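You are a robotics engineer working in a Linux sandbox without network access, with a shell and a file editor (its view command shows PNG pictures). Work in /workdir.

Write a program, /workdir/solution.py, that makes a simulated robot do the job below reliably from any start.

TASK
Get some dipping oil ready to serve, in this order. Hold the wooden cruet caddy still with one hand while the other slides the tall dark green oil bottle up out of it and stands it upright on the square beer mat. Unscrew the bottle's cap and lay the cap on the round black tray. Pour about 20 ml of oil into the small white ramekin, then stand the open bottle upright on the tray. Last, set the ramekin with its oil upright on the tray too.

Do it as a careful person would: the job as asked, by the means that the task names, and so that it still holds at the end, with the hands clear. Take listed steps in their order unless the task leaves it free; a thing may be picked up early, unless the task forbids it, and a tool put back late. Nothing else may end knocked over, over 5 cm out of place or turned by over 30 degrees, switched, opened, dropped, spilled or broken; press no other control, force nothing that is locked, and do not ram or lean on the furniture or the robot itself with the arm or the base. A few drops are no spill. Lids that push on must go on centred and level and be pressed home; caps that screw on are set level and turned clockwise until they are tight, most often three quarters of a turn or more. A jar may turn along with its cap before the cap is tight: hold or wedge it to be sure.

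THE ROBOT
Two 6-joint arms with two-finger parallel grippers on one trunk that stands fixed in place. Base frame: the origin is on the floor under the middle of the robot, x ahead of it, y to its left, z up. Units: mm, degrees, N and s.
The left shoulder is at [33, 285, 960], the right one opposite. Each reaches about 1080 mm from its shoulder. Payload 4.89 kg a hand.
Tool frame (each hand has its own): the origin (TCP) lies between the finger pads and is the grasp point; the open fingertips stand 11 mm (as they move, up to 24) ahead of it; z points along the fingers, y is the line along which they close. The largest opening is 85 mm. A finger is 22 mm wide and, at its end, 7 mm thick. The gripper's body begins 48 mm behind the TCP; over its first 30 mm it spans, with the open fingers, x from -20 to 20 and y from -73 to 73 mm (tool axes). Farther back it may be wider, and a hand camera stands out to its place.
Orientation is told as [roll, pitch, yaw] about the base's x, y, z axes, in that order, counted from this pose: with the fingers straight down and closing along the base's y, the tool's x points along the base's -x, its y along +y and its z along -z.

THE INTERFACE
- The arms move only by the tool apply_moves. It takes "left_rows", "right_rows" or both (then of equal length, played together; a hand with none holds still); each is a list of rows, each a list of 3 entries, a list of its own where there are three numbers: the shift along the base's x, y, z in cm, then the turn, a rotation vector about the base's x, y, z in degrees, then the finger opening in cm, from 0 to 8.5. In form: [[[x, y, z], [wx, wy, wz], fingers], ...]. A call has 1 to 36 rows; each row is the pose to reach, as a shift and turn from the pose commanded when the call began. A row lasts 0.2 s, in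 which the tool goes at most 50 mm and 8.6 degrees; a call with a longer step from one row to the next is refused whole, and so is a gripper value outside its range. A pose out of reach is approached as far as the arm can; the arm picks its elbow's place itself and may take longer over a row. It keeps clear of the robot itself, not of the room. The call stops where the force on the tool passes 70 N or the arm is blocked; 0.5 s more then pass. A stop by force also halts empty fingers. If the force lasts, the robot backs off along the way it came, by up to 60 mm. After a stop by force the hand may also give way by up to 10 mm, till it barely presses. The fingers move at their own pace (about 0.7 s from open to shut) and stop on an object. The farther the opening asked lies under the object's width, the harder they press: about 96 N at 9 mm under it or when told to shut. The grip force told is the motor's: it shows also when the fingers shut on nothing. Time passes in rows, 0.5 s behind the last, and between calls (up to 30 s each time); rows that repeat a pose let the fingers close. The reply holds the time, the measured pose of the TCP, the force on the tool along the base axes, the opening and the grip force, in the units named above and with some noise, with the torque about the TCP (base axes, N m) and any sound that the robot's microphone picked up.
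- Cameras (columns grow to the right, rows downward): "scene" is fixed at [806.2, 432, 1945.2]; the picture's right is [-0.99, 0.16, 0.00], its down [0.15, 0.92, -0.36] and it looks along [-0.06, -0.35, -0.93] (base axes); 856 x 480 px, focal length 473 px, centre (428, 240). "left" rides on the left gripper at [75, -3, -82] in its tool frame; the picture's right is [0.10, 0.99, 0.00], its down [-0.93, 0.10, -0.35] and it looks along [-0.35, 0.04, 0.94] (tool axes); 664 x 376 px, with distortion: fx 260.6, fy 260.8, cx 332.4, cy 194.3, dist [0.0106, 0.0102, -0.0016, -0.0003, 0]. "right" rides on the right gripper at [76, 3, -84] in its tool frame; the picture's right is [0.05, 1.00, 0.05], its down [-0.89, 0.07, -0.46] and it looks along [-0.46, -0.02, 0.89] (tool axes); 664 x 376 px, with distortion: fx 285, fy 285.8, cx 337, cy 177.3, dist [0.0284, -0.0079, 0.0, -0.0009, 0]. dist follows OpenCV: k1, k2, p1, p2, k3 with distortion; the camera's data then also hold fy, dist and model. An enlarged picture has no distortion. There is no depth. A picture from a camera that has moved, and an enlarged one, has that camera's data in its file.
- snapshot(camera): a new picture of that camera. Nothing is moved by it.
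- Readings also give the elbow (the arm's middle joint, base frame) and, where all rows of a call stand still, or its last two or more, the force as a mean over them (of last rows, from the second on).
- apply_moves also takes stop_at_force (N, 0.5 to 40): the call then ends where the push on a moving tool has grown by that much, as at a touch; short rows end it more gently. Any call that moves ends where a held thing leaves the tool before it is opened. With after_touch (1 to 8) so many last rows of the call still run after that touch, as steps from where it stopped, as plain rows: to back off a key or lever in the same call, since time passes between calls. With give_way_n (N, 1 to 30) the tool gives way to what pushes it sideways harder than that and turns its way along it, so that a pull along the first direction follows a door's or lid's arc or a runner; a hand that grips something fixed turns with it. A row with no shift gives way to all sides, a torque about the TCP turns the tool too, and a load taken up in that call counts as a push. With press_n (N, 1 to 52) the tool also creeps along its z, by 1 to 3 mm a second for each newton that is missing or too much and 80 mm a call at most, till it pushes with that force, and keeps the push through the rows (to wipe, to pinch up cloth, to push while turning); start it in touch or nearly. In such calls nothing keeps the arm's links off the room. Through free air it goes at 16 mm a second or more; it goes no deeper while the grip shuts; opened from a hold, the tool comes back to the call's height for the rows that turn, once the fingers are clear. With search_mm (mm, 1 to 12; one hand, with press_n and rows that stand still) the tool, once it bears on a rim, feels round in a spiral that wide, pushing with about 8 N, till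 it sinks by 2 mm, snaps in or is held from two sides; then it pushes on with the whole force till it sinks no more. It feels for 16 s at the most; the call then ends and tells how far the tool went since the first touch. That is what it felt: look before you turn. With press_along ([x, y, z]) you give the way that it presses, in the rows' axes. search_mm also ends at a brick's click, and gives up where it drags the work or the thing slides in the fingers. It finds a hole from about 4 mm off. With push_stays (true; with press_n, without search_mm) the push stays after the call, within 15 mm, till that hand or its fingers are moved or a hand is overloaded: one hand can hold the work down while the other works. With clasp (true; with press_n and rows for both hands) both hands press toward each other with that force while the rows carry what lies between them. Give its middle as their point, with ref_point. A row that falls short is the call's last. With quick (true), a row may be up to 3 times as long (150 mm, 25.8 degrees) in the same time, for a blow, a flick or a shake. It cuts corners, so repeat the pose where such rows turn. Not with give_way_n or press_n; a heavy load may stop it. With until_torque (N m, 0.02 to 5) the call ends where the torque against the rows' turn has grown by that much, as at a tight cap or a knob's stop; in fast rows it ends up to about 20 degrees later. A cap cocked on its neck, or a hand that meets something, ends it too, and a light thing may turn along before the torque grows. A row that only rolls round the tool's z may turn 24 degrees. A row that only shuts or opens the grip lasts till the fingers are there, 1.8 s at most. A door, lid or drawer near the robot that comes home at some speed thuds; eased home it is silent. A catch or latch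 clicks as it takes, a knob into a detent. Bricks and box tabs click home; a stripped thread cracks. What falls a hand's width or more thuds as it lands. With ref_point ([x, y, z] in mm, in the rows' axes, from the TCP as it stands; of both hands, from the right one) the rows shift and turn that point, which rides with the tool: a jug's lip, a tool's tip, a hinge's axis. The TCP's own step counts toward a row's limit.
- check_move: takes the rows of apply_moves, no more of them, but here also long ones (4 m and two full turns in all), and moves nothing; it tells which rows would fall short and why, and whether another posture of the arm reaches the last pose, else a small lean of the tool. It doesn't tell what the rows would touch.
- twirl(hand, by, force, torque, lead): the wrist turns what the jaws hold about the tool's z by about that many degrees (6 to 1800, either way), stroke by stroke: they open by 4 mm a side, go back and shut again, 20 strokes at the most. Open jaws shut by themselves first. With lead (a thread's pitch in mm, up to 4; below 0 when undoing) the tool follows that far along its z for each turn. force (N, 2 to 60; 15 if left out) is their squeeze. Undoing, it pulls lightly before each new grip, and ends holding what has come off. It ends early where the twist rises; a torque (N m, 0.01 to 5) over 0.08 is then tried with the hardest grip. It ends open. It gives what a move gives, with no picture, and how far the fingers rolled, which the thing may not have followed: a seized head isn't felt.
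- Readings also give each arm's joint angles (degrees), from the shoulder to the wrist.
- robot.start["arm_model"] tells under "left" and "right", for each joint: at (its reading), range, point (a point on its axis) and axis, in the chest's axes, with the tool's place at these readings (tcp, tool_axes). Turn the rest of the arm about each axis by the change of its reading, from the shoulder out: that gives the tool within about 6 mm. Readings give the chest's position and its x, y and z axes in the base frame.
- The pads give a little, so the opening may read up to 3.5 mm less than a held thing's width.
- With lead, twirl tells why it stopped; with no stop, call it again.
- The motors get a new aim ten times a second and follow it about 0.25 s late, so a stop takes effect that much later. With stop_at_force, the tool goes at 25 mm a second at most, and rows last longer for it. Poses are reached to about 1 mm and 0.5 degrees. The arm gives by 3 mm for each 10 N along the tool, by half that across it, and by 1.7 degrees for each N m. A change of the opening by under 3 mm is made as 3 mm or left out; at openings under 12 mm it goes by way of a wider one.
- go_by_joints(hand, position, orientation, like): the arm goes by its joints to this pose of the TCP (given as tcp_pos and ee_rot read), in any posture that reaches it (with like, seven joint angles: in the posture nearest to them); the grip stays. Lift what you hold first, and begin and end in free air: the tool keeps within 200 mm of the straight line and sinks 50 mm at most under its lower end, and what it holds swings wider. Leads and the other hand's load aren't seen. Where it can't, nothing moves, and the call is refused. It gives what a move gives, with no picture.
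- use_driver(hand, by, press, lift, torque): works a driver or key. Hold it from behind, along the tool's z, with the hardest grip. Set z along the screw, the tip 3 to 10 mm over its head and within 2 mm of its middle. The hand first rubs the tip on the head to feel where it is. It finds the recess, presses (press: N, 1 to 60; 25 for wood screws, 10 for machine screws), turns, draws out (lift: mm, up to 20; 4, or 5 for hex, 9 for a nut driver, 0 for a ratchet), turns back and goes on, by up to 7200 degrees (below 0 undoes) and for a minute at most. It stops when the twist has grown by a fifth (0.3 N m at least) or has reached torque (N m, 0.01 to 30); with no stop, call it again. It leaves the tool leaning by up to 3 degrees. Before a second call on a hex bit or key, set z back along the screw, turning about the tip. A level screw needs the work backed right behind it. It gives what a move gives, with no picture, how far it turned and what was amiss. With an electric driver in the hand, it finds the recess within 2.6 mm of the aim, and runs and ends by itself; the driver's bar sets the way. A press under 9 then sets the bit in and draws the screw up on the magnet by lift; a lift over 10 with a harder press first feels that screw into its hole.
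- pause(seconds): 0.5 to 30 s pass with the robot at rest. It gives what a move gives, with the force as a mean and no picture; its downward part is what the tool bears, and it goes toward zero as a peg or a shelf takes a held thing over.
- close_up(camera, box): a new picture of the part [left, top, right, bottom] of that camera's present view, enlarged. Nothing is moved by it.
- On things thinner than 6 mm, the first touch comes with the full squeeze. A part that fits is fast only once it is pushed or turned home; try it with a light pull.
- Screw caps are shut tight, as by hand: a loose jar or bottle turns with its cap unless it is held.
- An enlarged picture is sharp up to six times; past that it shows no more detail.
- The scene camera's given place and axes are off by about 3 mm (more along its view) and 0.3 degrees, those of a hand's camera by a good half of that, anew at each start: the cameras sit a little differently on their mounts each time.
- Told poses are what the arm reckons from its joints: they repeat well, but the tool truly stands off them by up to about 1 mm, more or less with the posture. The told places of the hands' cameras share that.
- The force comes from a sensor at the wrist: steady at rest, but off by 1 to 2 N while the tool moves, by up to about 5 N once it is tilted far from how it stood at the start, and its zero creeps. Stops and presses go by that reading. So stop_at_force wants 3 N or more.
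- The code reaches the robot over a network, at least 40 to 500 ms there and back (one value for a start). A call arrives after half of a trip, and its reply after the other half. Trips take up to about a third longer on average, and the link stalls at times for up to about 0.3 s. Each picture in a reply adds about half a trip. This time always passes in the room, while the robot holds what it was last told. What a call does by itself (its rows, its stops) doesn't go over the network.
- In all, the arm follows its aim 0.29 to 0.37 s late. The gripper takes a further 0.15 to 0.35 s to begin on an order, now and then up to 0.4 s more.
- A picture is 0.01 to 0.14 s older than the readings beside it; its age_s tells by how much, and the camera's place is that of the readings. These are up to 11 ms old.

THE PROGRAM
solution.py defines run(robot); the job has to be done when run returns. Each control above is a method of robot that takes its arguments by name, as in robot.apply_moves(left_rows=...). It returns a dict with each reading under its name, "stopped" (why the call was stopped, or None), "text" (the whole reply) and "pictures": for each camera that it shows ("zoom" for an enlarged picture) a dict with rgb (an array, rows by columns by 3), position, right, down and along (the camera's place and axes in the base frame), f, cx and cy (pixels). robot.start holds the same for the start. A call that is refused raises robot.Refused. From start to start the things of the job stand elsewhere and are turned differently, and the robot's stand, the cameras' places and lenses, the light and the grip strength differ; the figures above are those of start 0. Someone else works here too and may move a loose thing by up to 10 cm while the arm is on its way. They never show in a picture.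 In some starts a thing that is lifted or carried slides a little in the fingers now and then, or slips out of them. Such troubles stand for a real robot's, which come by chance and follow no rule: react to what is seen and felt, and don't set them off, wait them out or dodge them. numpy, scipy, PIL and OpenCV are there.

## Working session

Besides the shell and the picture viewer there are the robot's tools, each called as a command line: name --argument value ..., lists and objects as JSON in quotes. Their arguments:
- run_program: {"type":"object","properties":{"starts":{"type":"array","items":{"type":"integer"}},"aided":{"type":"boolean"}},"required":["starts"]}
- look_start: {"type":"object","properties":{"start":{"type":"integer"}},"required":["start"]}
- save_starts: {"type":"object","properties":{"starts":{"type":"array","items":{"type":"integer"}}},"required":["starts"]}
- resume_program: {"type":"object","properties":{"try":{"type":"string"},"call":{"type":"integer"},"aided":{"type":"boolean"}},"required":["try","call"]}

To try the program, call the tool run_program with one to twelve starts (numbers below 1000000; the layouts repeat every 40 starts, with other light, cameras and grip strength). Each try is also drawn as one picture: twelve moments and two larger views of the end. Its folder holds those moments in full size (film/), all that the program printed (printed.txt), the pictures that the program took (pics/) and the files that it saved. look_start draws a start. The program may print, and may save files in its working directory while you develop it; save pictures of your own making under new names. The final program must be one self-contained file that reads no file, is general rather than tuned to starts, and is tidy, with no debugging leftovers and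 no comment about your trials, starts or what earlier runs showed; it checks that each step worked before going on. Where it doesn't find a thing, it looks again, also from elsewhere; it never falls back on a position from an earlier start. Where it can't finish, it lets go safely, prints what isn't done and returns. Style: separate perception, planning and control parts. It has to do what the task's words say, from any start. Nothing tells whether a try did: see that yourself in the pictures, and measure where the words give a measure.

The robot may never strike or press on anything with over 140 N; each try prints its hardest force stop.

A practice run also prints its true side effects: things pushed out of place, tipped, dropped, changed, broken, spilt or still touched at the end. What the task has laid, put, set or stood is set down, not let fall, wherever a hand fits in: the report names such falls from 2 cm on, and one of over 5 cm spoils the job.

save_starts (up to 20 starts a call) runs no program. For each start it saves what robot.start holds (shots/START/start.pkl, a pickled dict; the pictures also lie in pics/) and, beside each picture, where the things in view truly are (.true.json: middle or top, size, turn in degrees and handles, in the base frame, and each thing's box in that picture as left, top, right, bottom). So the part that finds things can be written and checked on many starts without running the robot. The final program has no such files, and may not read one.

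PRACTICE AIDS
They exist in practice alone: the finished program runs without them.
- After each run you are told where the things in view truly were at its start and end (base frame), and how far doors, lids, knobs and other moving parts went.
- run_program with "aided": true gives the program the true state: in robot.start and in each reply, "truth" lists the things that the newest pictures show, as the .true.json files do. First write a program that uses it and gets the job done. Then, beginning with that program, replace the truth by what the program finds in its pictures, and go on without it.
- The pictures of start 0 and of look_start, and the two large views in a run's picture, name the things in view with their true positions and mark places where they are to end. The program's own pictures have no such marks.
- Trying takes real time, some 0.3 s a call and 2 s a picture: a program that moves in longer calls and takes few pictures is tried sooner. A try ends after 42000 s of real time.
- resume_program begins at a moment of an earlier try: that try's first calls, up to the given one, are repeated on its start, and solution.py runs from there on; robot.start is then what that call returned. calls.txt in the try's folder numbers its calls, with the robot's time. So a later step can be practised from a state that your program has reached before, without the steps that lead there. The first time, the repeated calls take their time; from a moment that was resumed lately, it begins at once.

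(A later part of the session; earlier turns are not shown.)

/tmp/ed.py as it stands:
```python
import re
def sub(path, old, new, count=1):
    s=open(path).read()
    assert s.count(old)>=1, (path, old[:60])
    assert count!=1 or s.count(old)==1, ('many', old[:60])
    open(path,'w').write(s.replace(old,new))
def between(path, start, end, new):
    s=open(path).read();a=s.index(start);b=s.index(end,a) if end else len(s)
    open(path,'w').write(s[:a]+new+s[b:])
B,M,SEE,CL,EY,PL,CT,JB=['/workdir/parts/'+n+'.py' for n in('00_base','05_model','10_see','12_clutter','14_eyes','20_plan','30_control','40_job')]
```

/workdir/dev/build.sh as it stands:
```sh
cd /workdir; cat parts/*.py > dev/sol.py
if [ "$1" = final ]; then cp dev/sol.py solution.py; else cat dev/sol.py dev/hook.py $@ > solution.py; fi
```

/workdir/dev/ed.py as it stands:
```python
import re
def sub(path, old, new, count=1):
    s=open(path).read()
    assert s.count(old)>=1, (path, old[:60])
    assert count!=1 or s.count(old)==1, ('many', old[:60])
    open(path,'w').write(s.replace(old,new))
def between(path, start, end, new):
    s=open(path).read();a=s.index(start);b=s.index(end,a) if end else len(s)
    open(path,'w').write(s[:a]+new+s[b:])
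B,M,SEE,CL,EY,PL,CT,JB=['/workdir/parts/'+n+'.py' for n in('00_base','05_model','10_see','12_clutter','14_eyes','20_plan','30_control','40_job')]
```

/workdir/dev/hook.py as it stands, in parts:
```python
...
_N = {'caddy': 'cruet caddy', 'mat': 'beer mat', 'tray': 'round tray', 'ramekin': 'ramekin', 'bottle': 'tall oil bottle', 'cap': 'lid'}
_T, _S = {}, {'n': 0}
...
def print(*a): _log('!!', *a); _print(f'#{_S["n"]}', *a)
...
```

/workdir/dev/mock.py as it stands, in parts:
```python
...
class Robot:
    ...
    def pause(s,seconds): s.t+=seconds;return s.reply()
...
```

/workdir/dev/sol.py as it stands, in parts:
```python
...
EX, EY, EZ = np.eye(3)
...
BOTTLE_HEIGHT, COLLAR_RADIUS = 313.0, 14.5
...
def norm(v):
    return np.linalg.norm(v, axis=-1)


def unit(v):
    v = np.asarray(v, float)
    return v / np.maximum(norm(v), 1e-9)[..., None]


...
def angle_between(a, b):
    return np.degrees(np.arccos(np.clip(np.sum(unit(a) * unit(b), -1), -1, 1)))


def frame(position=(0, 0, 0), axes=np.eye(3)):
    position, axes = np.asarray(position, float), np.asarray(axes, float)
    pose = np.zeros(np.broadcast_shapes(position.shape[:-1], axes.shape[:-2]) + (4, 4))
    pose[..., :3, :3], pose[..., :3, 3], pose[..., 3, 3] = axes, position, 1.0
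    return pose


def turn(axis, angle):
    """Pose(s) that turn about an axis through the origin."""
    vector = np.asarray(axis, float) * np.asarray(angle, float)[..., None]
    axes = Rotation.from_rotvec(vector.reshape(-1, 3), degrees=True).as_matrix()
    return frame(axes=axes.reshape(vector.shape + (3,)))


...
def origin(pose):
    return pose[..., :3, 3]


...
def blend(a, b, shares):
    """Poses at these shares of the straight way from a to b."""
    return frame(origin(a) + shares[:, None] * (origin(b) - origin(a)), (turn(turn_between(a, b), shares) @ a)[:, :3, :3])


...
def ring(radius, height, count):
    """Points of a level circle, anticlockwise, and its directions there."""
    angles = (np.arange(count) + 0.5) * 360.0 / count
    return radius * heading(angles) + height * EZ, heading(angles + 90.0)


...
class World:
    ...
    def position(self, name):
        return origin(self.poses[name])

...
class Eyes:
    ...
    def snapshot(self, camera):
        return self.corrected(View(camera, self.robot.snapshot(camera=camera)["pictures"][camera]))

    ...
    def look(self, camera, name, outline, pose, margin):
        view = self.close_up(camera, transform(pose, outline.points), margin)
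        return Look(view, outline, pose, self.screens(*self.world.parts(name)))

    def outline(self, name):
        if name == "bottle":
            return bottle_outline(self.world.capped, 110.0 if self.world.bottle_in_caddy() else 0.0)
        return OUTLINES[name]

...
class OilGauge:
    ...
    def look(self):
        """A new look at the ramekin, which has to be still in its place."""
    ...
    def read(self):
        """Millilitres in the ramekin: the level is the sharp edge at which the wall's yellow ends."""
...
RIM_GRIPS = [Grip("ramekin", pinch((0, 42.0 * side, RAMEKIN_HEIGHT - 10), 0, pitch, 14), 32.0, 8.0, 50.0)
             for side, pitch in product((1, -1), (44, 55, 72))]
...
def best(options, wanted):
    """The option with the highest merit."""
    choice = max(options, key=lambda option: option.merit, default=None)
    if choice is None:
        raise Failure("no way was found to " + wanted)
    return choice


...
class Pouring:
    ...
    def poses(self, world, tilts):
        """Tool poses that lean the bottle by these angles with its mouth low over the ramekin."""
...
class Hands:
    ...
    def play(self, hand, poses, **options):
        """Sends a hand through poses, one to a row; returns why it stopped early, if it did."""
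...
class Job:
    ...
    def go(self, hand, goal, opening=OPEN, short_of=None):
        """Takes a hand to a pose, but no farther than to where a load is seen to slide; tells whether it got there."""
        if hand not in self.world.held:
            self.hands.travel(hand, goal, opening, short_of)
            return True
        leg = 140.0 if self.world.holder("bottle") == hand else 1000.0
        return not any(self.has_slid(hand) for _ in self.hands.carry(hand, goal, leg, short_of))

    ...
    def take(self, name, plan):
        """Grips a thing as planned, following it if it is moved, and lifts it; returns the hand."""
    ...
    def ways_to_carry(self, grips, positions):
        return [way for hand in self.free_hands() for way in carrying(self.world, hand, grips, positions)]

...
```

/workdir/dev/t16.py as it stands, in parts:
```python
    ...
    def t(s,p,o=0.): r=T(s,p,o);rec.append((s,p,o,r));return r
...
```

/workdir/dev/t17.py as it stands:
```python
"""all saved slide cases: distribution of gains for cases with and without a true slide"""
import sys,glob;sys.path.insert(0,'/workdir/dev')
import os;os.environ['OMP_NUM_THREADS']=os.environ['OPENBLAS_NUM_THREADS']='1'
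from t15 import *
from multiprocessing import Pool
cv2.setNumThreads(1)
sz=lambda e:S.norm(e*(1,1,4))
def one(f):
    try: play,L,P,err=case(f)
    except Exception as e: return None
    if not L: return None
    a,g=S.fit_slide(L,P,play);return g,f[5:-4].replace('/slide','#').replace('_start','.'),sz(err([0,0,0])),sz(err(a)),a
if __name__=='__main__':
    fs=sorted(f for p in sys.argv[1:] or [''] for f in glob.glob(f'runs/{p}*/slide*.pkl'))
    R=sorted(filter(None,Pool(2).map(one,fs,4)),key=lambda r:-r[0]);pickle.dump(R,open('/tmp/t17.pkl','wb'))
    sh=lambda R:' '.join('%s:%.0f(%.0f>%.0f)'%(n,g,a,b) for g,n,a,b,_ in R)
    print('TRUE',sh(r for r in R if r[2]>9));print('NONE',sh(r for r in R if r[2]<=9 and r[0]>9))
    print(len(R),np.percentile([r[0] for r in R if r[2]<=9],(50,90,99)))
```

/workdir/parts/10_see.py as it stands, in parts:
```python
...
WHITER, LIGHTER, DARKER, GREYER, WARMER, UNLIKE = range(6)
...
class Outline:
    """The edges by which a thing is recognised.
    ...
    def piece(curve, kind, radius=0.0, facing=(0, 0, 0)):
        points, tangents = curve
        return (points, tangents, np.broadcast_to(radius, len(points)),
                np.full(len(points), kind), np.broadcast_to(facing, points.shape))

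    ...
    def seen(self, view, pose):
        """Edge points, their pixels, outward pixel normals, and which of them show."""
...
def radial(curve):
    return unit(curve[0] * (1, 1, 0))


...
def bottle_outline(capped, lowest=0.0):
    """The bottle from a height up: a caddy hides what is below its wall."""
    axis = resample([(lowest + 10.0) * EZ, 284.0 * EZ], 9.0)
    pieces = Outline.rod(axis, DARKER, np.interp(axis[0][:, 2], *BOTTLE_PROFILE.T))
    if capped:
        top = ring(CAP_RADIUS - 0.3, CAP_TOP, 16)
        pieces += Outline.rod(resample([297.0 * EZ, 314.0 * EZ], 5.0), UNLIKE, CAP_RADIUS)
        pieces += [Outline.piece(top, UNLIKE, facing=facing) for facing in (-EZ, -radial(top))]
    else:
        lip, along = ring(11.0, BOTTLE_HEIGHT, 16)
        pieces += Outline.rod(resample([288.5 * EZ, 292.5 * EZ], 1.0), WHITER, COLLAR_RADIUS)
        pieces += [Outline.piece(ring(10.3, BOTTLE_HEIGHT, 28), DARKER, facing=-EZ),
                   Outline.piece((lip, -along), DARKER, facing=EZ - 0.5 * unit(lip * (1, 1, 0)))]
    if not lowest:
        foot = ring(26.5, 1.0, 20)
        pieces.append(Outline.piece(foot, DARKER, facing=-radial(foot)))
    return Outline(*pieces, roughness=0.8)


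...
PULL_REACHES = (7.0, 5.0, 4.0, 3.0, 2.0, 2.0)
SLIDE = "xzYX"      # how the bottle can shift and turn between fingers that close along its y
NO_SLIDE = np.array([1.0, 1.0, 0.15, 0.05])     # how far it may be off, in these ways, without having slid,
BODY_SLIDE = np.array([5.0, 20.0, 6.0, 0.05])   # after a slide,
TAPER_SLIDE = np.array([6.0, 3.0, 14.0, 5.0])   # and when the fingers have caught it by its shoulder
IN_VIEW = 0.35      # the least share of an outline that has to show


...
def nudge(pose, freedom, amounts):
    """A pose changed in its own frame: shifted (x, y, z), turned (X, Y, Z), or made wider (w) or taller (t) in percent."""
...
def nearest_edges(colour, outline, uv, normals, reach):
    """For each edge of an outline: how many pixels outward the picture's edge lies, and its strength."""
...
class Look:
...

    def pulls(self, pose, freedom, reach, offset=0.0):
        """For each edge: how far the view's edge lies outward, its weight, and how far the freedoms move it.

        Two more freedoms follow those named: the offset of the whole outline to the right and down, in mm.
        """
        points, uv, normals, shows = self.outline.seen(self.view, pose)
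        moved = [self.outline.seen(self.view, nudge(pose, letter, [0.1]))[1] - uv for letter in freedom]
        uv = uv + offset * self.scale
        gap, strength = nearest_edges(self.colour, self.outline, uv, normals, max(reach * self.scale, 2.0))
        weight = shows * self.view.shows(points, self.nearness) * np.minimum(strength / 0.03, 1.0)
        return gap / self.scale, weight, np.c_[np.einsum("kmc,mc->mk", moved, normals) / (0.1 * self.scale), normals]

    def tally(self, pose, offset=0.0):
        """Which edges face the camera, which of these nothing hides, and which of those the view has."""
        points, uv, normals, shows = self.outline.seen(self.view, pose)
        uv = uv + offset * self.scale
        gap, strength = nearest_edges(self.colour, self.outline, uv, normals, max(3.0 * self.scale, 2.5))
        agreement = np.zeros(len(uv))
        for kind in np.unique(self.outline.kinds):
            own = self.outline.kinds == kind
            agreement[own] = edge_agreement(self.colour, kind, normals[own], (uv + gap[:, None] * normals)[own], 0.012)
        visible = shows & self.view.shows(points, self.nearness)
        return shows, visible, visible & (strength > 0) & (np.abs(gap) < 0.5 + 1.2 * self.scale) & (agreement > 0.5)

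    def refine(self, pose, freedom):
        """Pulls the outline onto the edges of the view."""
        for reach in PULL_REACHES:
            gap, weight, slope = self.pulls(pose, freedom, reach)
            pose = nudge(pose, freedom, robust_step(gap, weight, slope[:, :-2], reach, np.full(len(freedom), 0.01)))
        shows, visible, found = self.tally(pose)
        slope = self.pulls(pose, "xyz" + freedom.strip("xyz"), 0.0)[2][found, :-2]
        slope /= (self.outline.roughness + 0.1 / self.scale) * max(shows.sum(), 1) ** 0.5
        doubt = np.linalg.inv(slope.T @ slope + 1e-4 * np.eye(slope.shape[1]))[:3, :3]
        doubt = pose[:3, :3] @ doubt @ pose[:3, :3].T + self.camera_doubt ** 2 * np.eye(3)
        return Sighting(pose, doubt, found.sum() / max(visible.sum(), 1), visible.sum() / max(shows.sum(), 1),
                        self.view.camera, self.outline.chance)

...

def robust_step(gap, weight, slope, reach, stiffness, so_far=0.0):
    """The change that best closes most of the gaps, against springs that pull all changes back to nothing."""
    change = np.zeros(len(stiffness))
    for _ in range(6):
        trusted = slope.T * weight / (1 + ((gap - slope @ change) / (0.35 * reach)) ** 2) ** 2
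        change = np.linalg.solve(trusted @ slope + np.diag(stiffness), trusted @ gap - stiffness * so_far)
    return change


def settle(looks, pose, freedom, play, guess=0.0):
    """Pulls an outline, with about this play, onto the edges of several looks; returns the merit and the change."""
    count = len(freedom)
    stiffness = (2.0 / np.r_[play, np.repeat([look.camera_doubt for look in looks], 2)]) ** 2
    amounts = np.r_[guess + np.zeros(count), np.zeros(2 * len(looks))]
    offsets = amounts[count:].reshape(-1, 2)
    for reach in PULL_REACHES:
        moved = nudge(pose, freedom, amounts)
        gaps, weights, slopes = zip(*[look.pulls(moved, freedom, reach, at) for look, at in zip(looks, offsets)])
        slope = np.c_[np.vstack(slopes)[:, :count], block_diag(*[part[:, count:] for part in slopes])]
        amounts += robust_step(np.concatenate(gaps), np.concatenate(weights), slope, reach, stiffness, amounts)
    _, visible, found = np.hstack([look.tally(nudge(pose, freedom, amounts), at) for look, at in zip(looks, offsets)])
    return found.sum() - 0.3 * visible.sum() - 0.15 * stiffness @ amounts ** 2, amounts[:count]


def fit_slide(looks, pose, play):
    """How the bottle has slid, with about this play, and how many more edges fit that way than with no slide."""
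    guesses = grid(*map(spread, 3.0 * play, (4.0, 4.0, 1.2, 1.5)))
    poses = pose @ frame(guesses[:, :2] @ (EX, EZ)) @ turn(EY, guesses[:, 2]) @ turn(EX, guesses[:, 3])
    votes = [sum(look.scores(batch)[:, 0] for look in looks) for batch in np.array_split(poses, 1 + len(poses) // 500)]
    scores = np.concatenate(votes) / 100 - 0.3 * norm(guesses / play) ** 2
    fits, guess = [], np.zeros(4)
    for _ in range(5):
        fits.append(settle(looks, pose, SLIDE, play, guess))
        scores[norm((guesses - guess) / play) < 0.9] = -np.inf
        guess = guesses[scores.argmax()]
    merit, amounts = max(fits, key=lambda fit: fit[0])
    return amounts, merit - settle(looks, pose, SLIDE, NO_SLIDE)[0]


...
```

```bash
cd /workdir && cp /tmp/t17.pkl /tmp/t17_old.pkl && python - <<'EOF'
import sys; sys.path.insert(0, '/workdir/dev')
from ed import *
between(SEE, '    def pulls(self', '        gap, strength = nearest_edges(self.colour, self.outline, uv, normals, max(3.0', '''    def pulls(self, pose, freedom, reach):
        """For each edge: how far the view's edge lies outward, its weight, and how far the freedoms move it."""
        points, uv, normals, shows = self.outline.seen(self.view, pose)
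        moved = [self.outline.seen(self.view, nudge(pose, letter, [0.1]))[1] - uv for letter in freedom]
        gap, strength = nearest_edges(self.colour, self.outline, uv, normals, max(reach * self.scale, 2.0))
        weight = shows * self.view.shows(points, self.nearness) * np.minimum(strength / 0.03, 1.0)
        return gap / self.scale, weight, np.einsum("kmc,mc->mk", moved, normals) / (0.1 * self.scale)

    def tally(self, pose):
        """Which edges face the camera, which of these nothing hides, and which of those the view has."""
        points, uv, normals, shows = self.outline.seen(self.view, pose)
''')
sub(SEE, 'robust_step(gap, weight, slope[:, :-2], reach,', 'robust_step(gap, weight, slope, reach,')
sub(SEE, '[2][found, :-2]', '[2][found]')
between(SEE, 'def settle(', 'def fit_slide(', '''def settle(looks, pose, freedom, play, guess=0.0):
    """Pulls an outline, with about this play, onto the edges of several looks; returns the merit and the change.

    As the cameras' places are not known exactly, each look may see the outline shifted by a little of its own.
    """
    count = len(freedom)
    stiffness = (2.0 / np.r_[play, np.repeat([look.camera_doubt for look in looks], 3)]) ** 2
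    amounts = np.r_[guess + np.zeros(count), np.zeros(3 * len(looks))]

    def as_seen():
        return zip(looks, nudge(pose, freedom, amounts) @ frame(amounts[count:].reshape(-1, 3)))

    for reach in PULL_REACHES:
        gaps, weights, slopes = zip(*[look.pulls(seen, freedom + "xyz", reach) for look, seen in as_seen()])
        slope = np.c_[np.vstack(slopes)[:, :count], block_diag(*[part[:, count:] for part in slopes])]
        amounts += robust_step(np.concatenate(gaps), np.concatenate(weights), slope, reach, stiffness, amounts)
    _, visible, found = np.hstack([look.tally(seen) for look, seen in as_seen()])
    return found.sum() - 0.3 * visible.sum() - 0.15 * stiffness @ amounts ** 2, amounts[:count]


''')
EOF
sh dev/build.sh; python dev/t16.py runs/032_start167/slide235.pkl runs/032_start162/slide190.pkl; time timeout 500 python dev/t17.py
```

```text
TRUE 030.130#062:69(40>4) 030.83#074:65(81>5) 015.76#172:65(10>1) 030.83#079:64(63>9) 015.76#185:60(16>2) 015.76#176:53(10>1) 030.83#140:51(21>12) 015.76#210:51(12>1) 031.162#247:50(11>6) 015.76#168:48(10>1) 030.83#239:47(10>1) 026.130#059:46(39>6) 030.94#133:46(30>5) 030.130#116:44(55>11) 015.76#156:43(10>3) 015.73#086:42(9>2) 030.83#234:41(16>2) 030.94#071:40(43>12) 016.54#102:39(15>2) 017.21#112:38(11>2) 016.96#176:38(10>2) 016.100#101:38(15>9) 016.99#040:36(14>4) 030.94#309:36(132>6) 015.76#152:36(10>2) 030.83#082:36(11>6) 015.76#160:36(10>1) 017.23#121:35(11>5) 016.44#179:34(11>3) 016.100#110:34(17>10) 015.76#164:33(10>1) 016.44#102:30(10>2) 015.73#044:28(17>2) 015.76#148:28(10>2) 017.23#125:27(11>4) 016.44#039:27(17>3) 017.100#034:25(25>4) 015.54#039:24(67>8) 016.99#034:23(31>4) 015.76#063:22(10>4) 030.130#162:22(18>5) 017.21#099:22(14>2) 015.54#033:21(44>5) 016.54#038:19(16>4) 017.23#093:16(11>10) 026.129#227:16(15>2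) 031.162#241:16(12>9) 016.100#169:15(14>4) 016.82#112:15(13>8) 030.130#288:14(12>8) 030.130#280:14(13>8) 016.54#032:13(16>16) 016.100#038:13(9>3) 016.88#112:12(26>5) 017.23#109:12(11>6) 016.99#169:11(21>34) 030.83#148:11(12>7) 030.94#068:11(43>13) 017.23#113:10(11>5) 016.88#122:10(35>5) 030.83#145:10(12>7) 015.76#135:9(10>7) 016.99#186:8(33>8) 016.99#146:7(10>2) 017.23#117:7(11>4) 017.23#105:7(11>4) 016.88#107:6(9>21) 016.54#170:5(12>6) 016.100#139:4(13>8) 016.88#127:4(10>5) 015.73#049:4(11>6) 016.88#103:-2(10>12) 016.88#117:-5(17>4)
NONE 030.130#299:61(9>5) 032.167#345:47(3>1) 032.167#325:45(3>1) 032.167#357:40(4>1) 032.162#307:40(6>7) 032.167#189:39(5>2) 032.162#288:37(5>4) 032.167#337:35(5>2) 032.167#313:33(5>3) 032.167#235:30(3>19) 016.54#115:26(6>2) 031.162#201:25(8>11) 032.162#302:24(6>5) 019.25#039:24(4>3) 022.25#039:24(6>4) 032.162#291:23(6>6) 031.166#139:23(2>6) 030.94#095:23(7>6) 032.162#282:20(4>7) 031.165#278:19(6>3) 031.165#283:19(6>3) 031.165#275:19(6>3) 032.167#197:18(5>20) 030.94#141:18(7>3) 030.130#293:17(9>7) 031.162#128:16(3>8) 031.163#183:15(3>2) 015.73#215:15(9>3) 017.100#150:15(4>5) 030.130#159:14(7>5) 032.161#171:14(3>1) 031.166#076:14(3>3) 032.162#268:13(4>8) 032.161#129:13(3>2) 030.130#121:13(7>7) 032.161#175:13(4>2) 031.163#179:12(2>4) 031.166#175:12(6>6) 030.94#138:12(4>3) 032.165#119:12(4>3) 031.165#269:12(5>3) 016.82#099:12(6>8) 030.83#326:12(5>1) 017.29#169:11(3>8) 031.163#227:11(2>3) 031.165#272:11(6>3) 030.94#112:11(3>3) 032.161#135:11(3>1) 030.130#155:11(8>11) 032.162#048:11(2>5) 017.21#064:10(5>2) 032.161#139:10(3>1) 031.162#040:10(1>4) 032.162#279:10(4>8) 017.100#118:10(3>6) 031.165#102:10(3>2) 016.97#125:10(6>1) 015.73#203:10(5>3) 031.166#187:10(5>6) 030.83#323:10(5>2) 032.161#132:10(3>1) 030.83#222:10(1>3) 015.76#190:10(3>2) 017.23#057:9(4>2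)
260 [  5.9  19.3  45.1]Traceback (most recent call last):
  File "/workdir/dev/t16.py", line 13, in <module>
    m,b,rec=settle2(L,P,pl,gu);ims=[]
            ~~~~~~~^^^^^^^^^^^
  File "/workdir/dev/t16.py", line 7, in settle2
    S.Look.tally=t;m,a=S.settle(looks,pose,S.SLIDE,play,guess);S.Look.tally=T
                       ~~~~~~~~^^^^^^^^^^^^^^^^^^^^^^^^^^^^^^^
  File "/workdir/dev/sol.py", line 780, in settle
    _, visible, found = np.hstack([look.tally(seen) for look, seen in as_seen()])
                                   ~~~~~~~~~~^^^^^^
  File "/workdir/dev/t16.py", line 6, in t
    def t(s,p,o=0.): r=T(s,p,o);rec.append((s,p,o,r));return r
                       ~^^^^^^^
TypeError: Look.tally() takes 2 positional arguments but 3 were given

real	2m34.156s
user	5m2.958s
sys	0m1.356s
```

View /tmp/a.png

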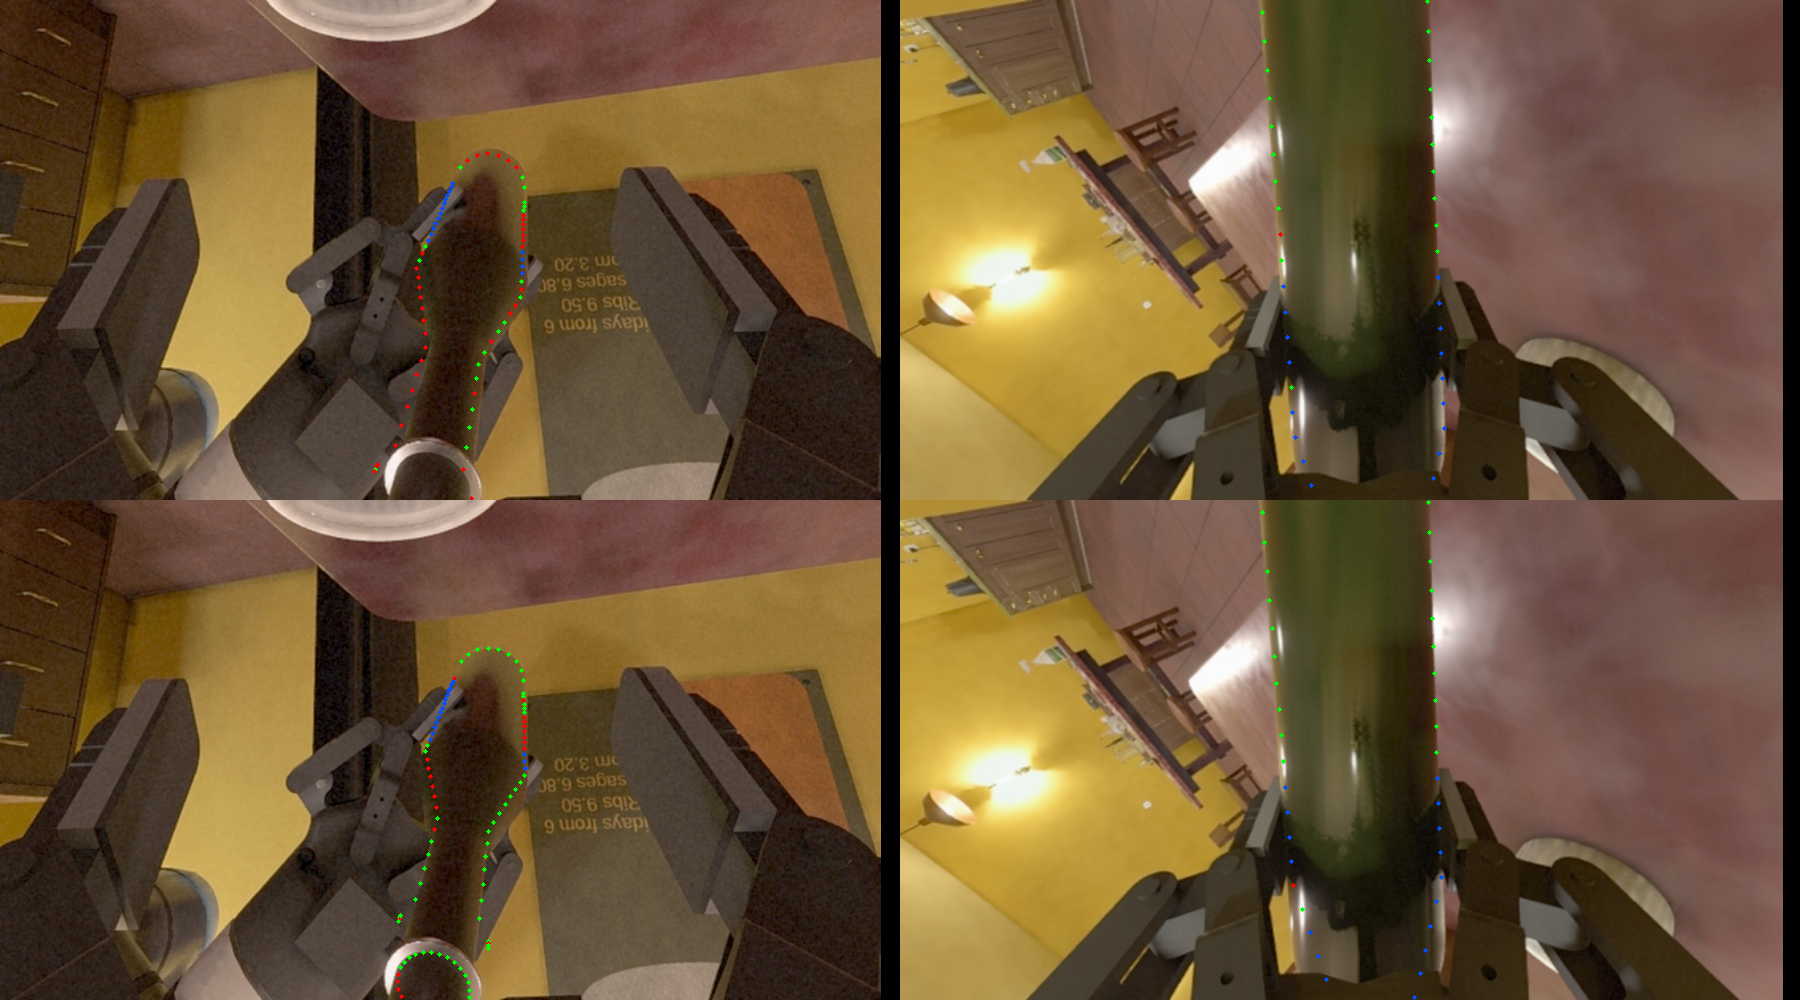

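```bash
cd /workdir && python - <<'EOF'
import sys; sys.path.insert(0, '/workdir/dev')
from ed import *
sub(SEE, '''    fits, guess = [], np.zeros(4)
''', '''    fits, guess = [settle(looks, pose, SLIDE, NO_SLIDE)], np.zeros(4)
''')
sub(SEE, '''    return amounts, merit - settle(looks, pose, SLIDE, NO_SLIDE)[0]
''', '''    return amounts, merit - max(fit[0] for fit in fits if fit is fits[0] or norm(fit[1] / LEAST_SLIDE) < 1.0)
''')
between(SEE, 'NO_SLIDE = ', 'IN_VIEW =', '''NO_SLIDE = np.array([1.0, 1.0, 0.15, 0.05])     # how far it may be off, in these ways, without having slid,
BODY_SLIDE = np.array([5.0, 20.0, 6.0, 0.05])   # after a slide,
TAPER_SLIDE = np.array([6.0, 3.0, 14.0, 5.0])   # and when the fingers have caught it by its shoulder
LEAST_SLIDE = np.array([6.0, 7.0, 1.8, 1.8])    # that is worth making up for
''')
sub(SEE, '''        lip, along = ring(11.0, BOTTLE_HEIGHT, 16)
''', '''        lip, collar = ring(11.0, BOTTLE_HEIGHT, 16), ring(11.0, 293.5, 28)
''')
sub(SEE, '''                   Outline.piece((lip, -along), DARKER, facing=EZ - 0.5 * unit(lip * (1, 1, 0)))]
''', '''                   Outline.piece((lip[0], -lip[1]), DARKER, facing=EZ - 0.5 * radial(lip)),
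                   Outline.piece(collar, DARKER, facing=-radial(collar))]
''')
s=open('dev/t16.py').read().replace('def t(s,p,o=0.): r=T(s,p,o)','def t(s,p,o=0.): r=T(s,p)');open('dev/t16.py','w').write(s)
EOF
sh dev/build.sh; python dev/t16.py runs/032_start167/slide235.pkl runs/031_start162/slide201.pkl
```

```text
39.944433697650126 [ 0.3 -0.2  0.0  0.0] [('left', 0.0, np.int64(74), np.int64(51), np.float64(1.5)), ('right', 0.0, np.int64(21), np.int64(19), np.float64(2.1))]
49.44995534175055 [  1.5 -18.8   0.9  -0.0] [('left', 0.0, np.int64(91), np.int64(65), np.float64(1.5)), ('right', 0.0, np.int64(24), np.int64(20), np.float64(2.1))]
37.06272794255374 [-0.2 -0.0 -0.0  0.0] [('left', 0.0, np.int64(84), np.int64(51), np.float64(1.5)), ('right', 0.0, np.int64(21), np.int64(19), np.float64(2.1))]
40.143695228826815 [-1.0 -1.0  0.2  0.0] [('left', 0.0, np.int64(85), np.int64(54), np.float64(1.5)), ('right', 0.0, np.int64(20), np.int64(19), np.float64(2.1))]
```

View /tmp/a.png

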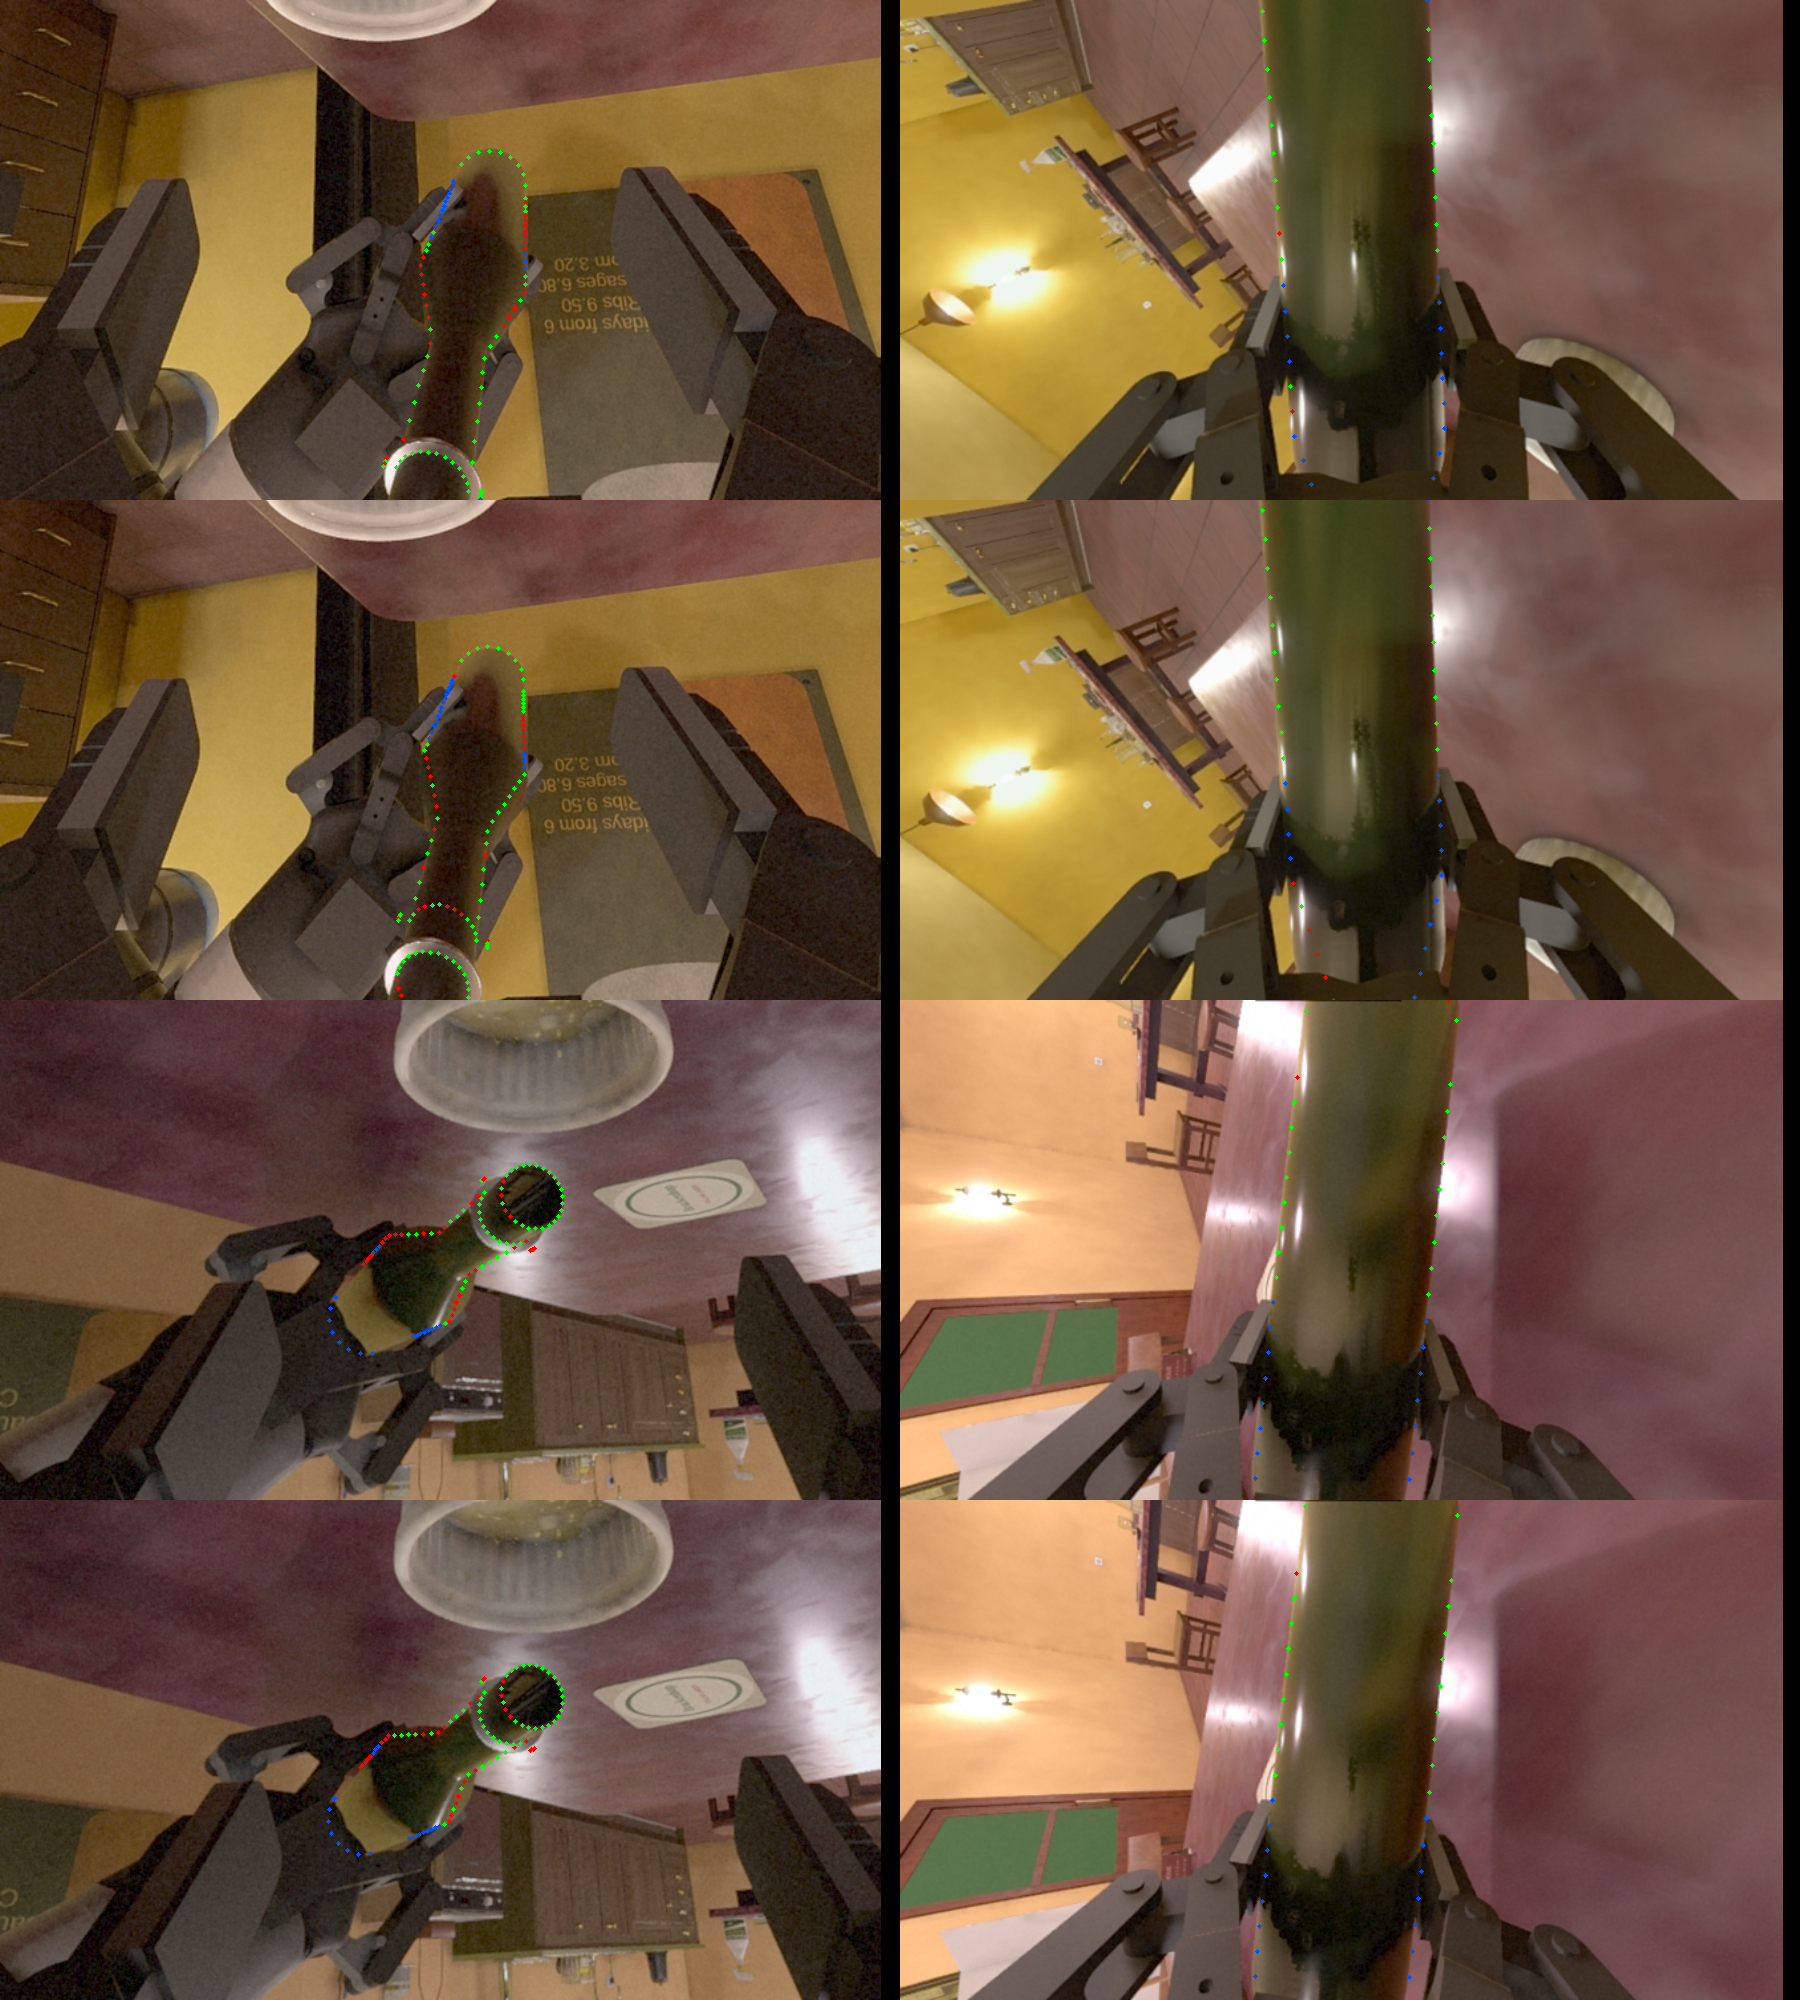

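```bash
cd /workdir && time timeout 500 python dev/t17.py
```

```text
TRUE 030.130#062:68(40>4) 030.83#074:65(81>5) 015.76#172:65(10>1) 030.83#079:62(63>9) 031.162#247:58(11>5) 030.94#133:58(30>3) 030.83#140:55(21>11) 015.76#185:55(16>2) 015.76#210:54(12>1) 015.76#176:52(10>1) 015.76#168:51(10>1) 030.130#116:51(55>10) 015.76#156:48(10>3) 030.83#234:46(16>2) 016.100#101:46(15>9) 030.83#239:46(10>1) 026.130#059:43(39>6) 016.100#110:42(17>11) 015.73#086:42(9>2) 017.21#112:42(11>2) 015.76#152:41(10>2) 015.76#160:40(10>1) 030.94#071:40(43>12) 016.54#102:38(15>2) 030.94#309:36(132>29) 016.99#040:34(14>4) 015.76#148:32(10>2) 016.44#179:32(11>3) 017.23#125:28(11>4) 015.76#164:27(10>2) 016.96#176:27(10>2) 016.44#039:27(17>3) 016.44#102:26(10>2) 016.88#107:25(9>6) 017.100#034:25(25>4) 030.130#288:25(12>10) 016.88#112:24(26>19) 015.54#039:23(67>8) 016.99#169:22(21>7) 030.130#162:22(18>5) 017.21#099:22(14>2) 015.54#033:21(44>5) 015.76#135:19(10>2) 016.88#122:18(35>4) 016.99#034:18(31>4) 026.129#227:18(15>2) 030.130#280:17(13>9) 015.73#044:17(17>2) 016.100#169:17(14>4) 031.162#241:16(12>11) 016.54#038:14(16>4) 016.100#038:13(9>3) 030.83#148:11(12>7) 030.94#068:11(43>13) 030.83#145:10(12>7) 016.54#032:9(16>16) 016.88#103:9(10>25) 016.99#186:8(33>7) 016.88#127:4(10>4) 015.73#049:4(11>6) 016.88#117:3(17>4) 016.99#146:3(10>1) 017.23#093:2(11>12) 015.76#063:0(10>4) 016.100#139:0(13>9) 016.54#170:0(12>6) 016.82#112:0(13>9) 017.23#105:0(11>4) 017.23#109:0(11>6) 017.23#113:0(11>5) 017.23#117:0(11>5) 017.23#121:0(11>5) 030.83#082:0(11>6)
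NONE 030.130#299:59(9>4) 016.54#115:33(6>2) 032.162#288:22(5>3) 032.162#282:19(4>7) 016.82#099:17(6>9) 030.130#293:16(9>7) 015.73#215:15(9>3) 015.73#120:15(3>5) 032.167#235:13(3>20) 030.130#121:12(7>7) 030.130#155:10(8>11) 032.162#279:10(4>8) 016.97#125:10(6>1)
260 [  0.0   4.2  23.8]
real	3m34.831s
user	6m58.064s
sys	0m3.483s
```

```bash
cd /workdir && cat dev/dump.py
```

```text
def _dump(robot, r):
    h = min(HANDS, key=lambda h: r[h + '_grip_width'])
    def go(poses):
        nonlocal r
        here = tool_pose(r, h)
        rows = [[(s / 10).tolist(), w.tolist(), 0.0] for s, w in zip(origin(poses) - origin(here), turn_between(here, poses))]
        r = robot.apply_moves(**{h + '_rows': rows}); print(r['stopped'], r[h + '_tcp_pos'], r[h + '_ee_rot'], r[h + '_grip_width'])
    P = tool_pose(r, h); z = P[:3, 2]
    go(blend(P, frame((650, origin(P)[1], 1200), P[:3, :3]), np.linspace(0, 1, 21)[1:]))
    P = tool_pose(r, h); pitch = 90 - angle_between(z, -EZ)
    Q = frame((800, origin(P)[1], 1300), (turn(unit(np.cross(z, EZ)), pitch + 20) @ P)[:3, :3])
    go(blend(P, Q, np.linspace(0, 1, 25)[1:]))
    go(tool_pose(r, h) @ turn(EZ, np.linspace(0, 170, 24)[1:]))
    robot.pause(seconds=10); robot.snapshot(camera=h)
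def run(robot): _dump(robot, robot.start)
```

```bash
cd /workdir
cat > dev/dump.py <<'EOF'

_run2 = run
def run(robot):
    _run2(robot); job = _S['job']; W = job.world
    print('END', *[f"{n} {np.array(_T[_N[n]]['centre'])} tilt {_T[_N[n]].get('tilt')}" for n in ('cap', 'bottle', 'ramekin', 'tray')], f'gauge {job.dosing.oil:.1f}')
    h = job.take('ramekin', lambda: best(job.ways_to_carry(RIM_GRIPS, W.position('ramekin')), 'dump'))
    P = W.tools[h]; z = P[:3, 2]; y = origin(P)[1]
    job.go(h, frame((750, y, 1250), P[:3, :3]))
    P = W.tools[h]; pitch = 90 - angle_between(z, -EZ)
    job.hands.play(h, blend(P, frame((850, y, 1300), (turn(unit(np.cross(z, EZ)), pitch + 20) @ P)[:3, :3]), np.linspace(0, 1, 25)[1:]))
    job.hands.play(h, W.tools[h] @ turn(EZ, np.linspace(0, 170, 24)[1:]))
    robot.pause(seconds=15); robot.snapshot(camera=h); print('ramekin tilt', angle_between(W.poses['ramekin'][:3, 2], EZ))
EOF
sh dev/build.sh dev/dump.py
```

```text
(no output)
```

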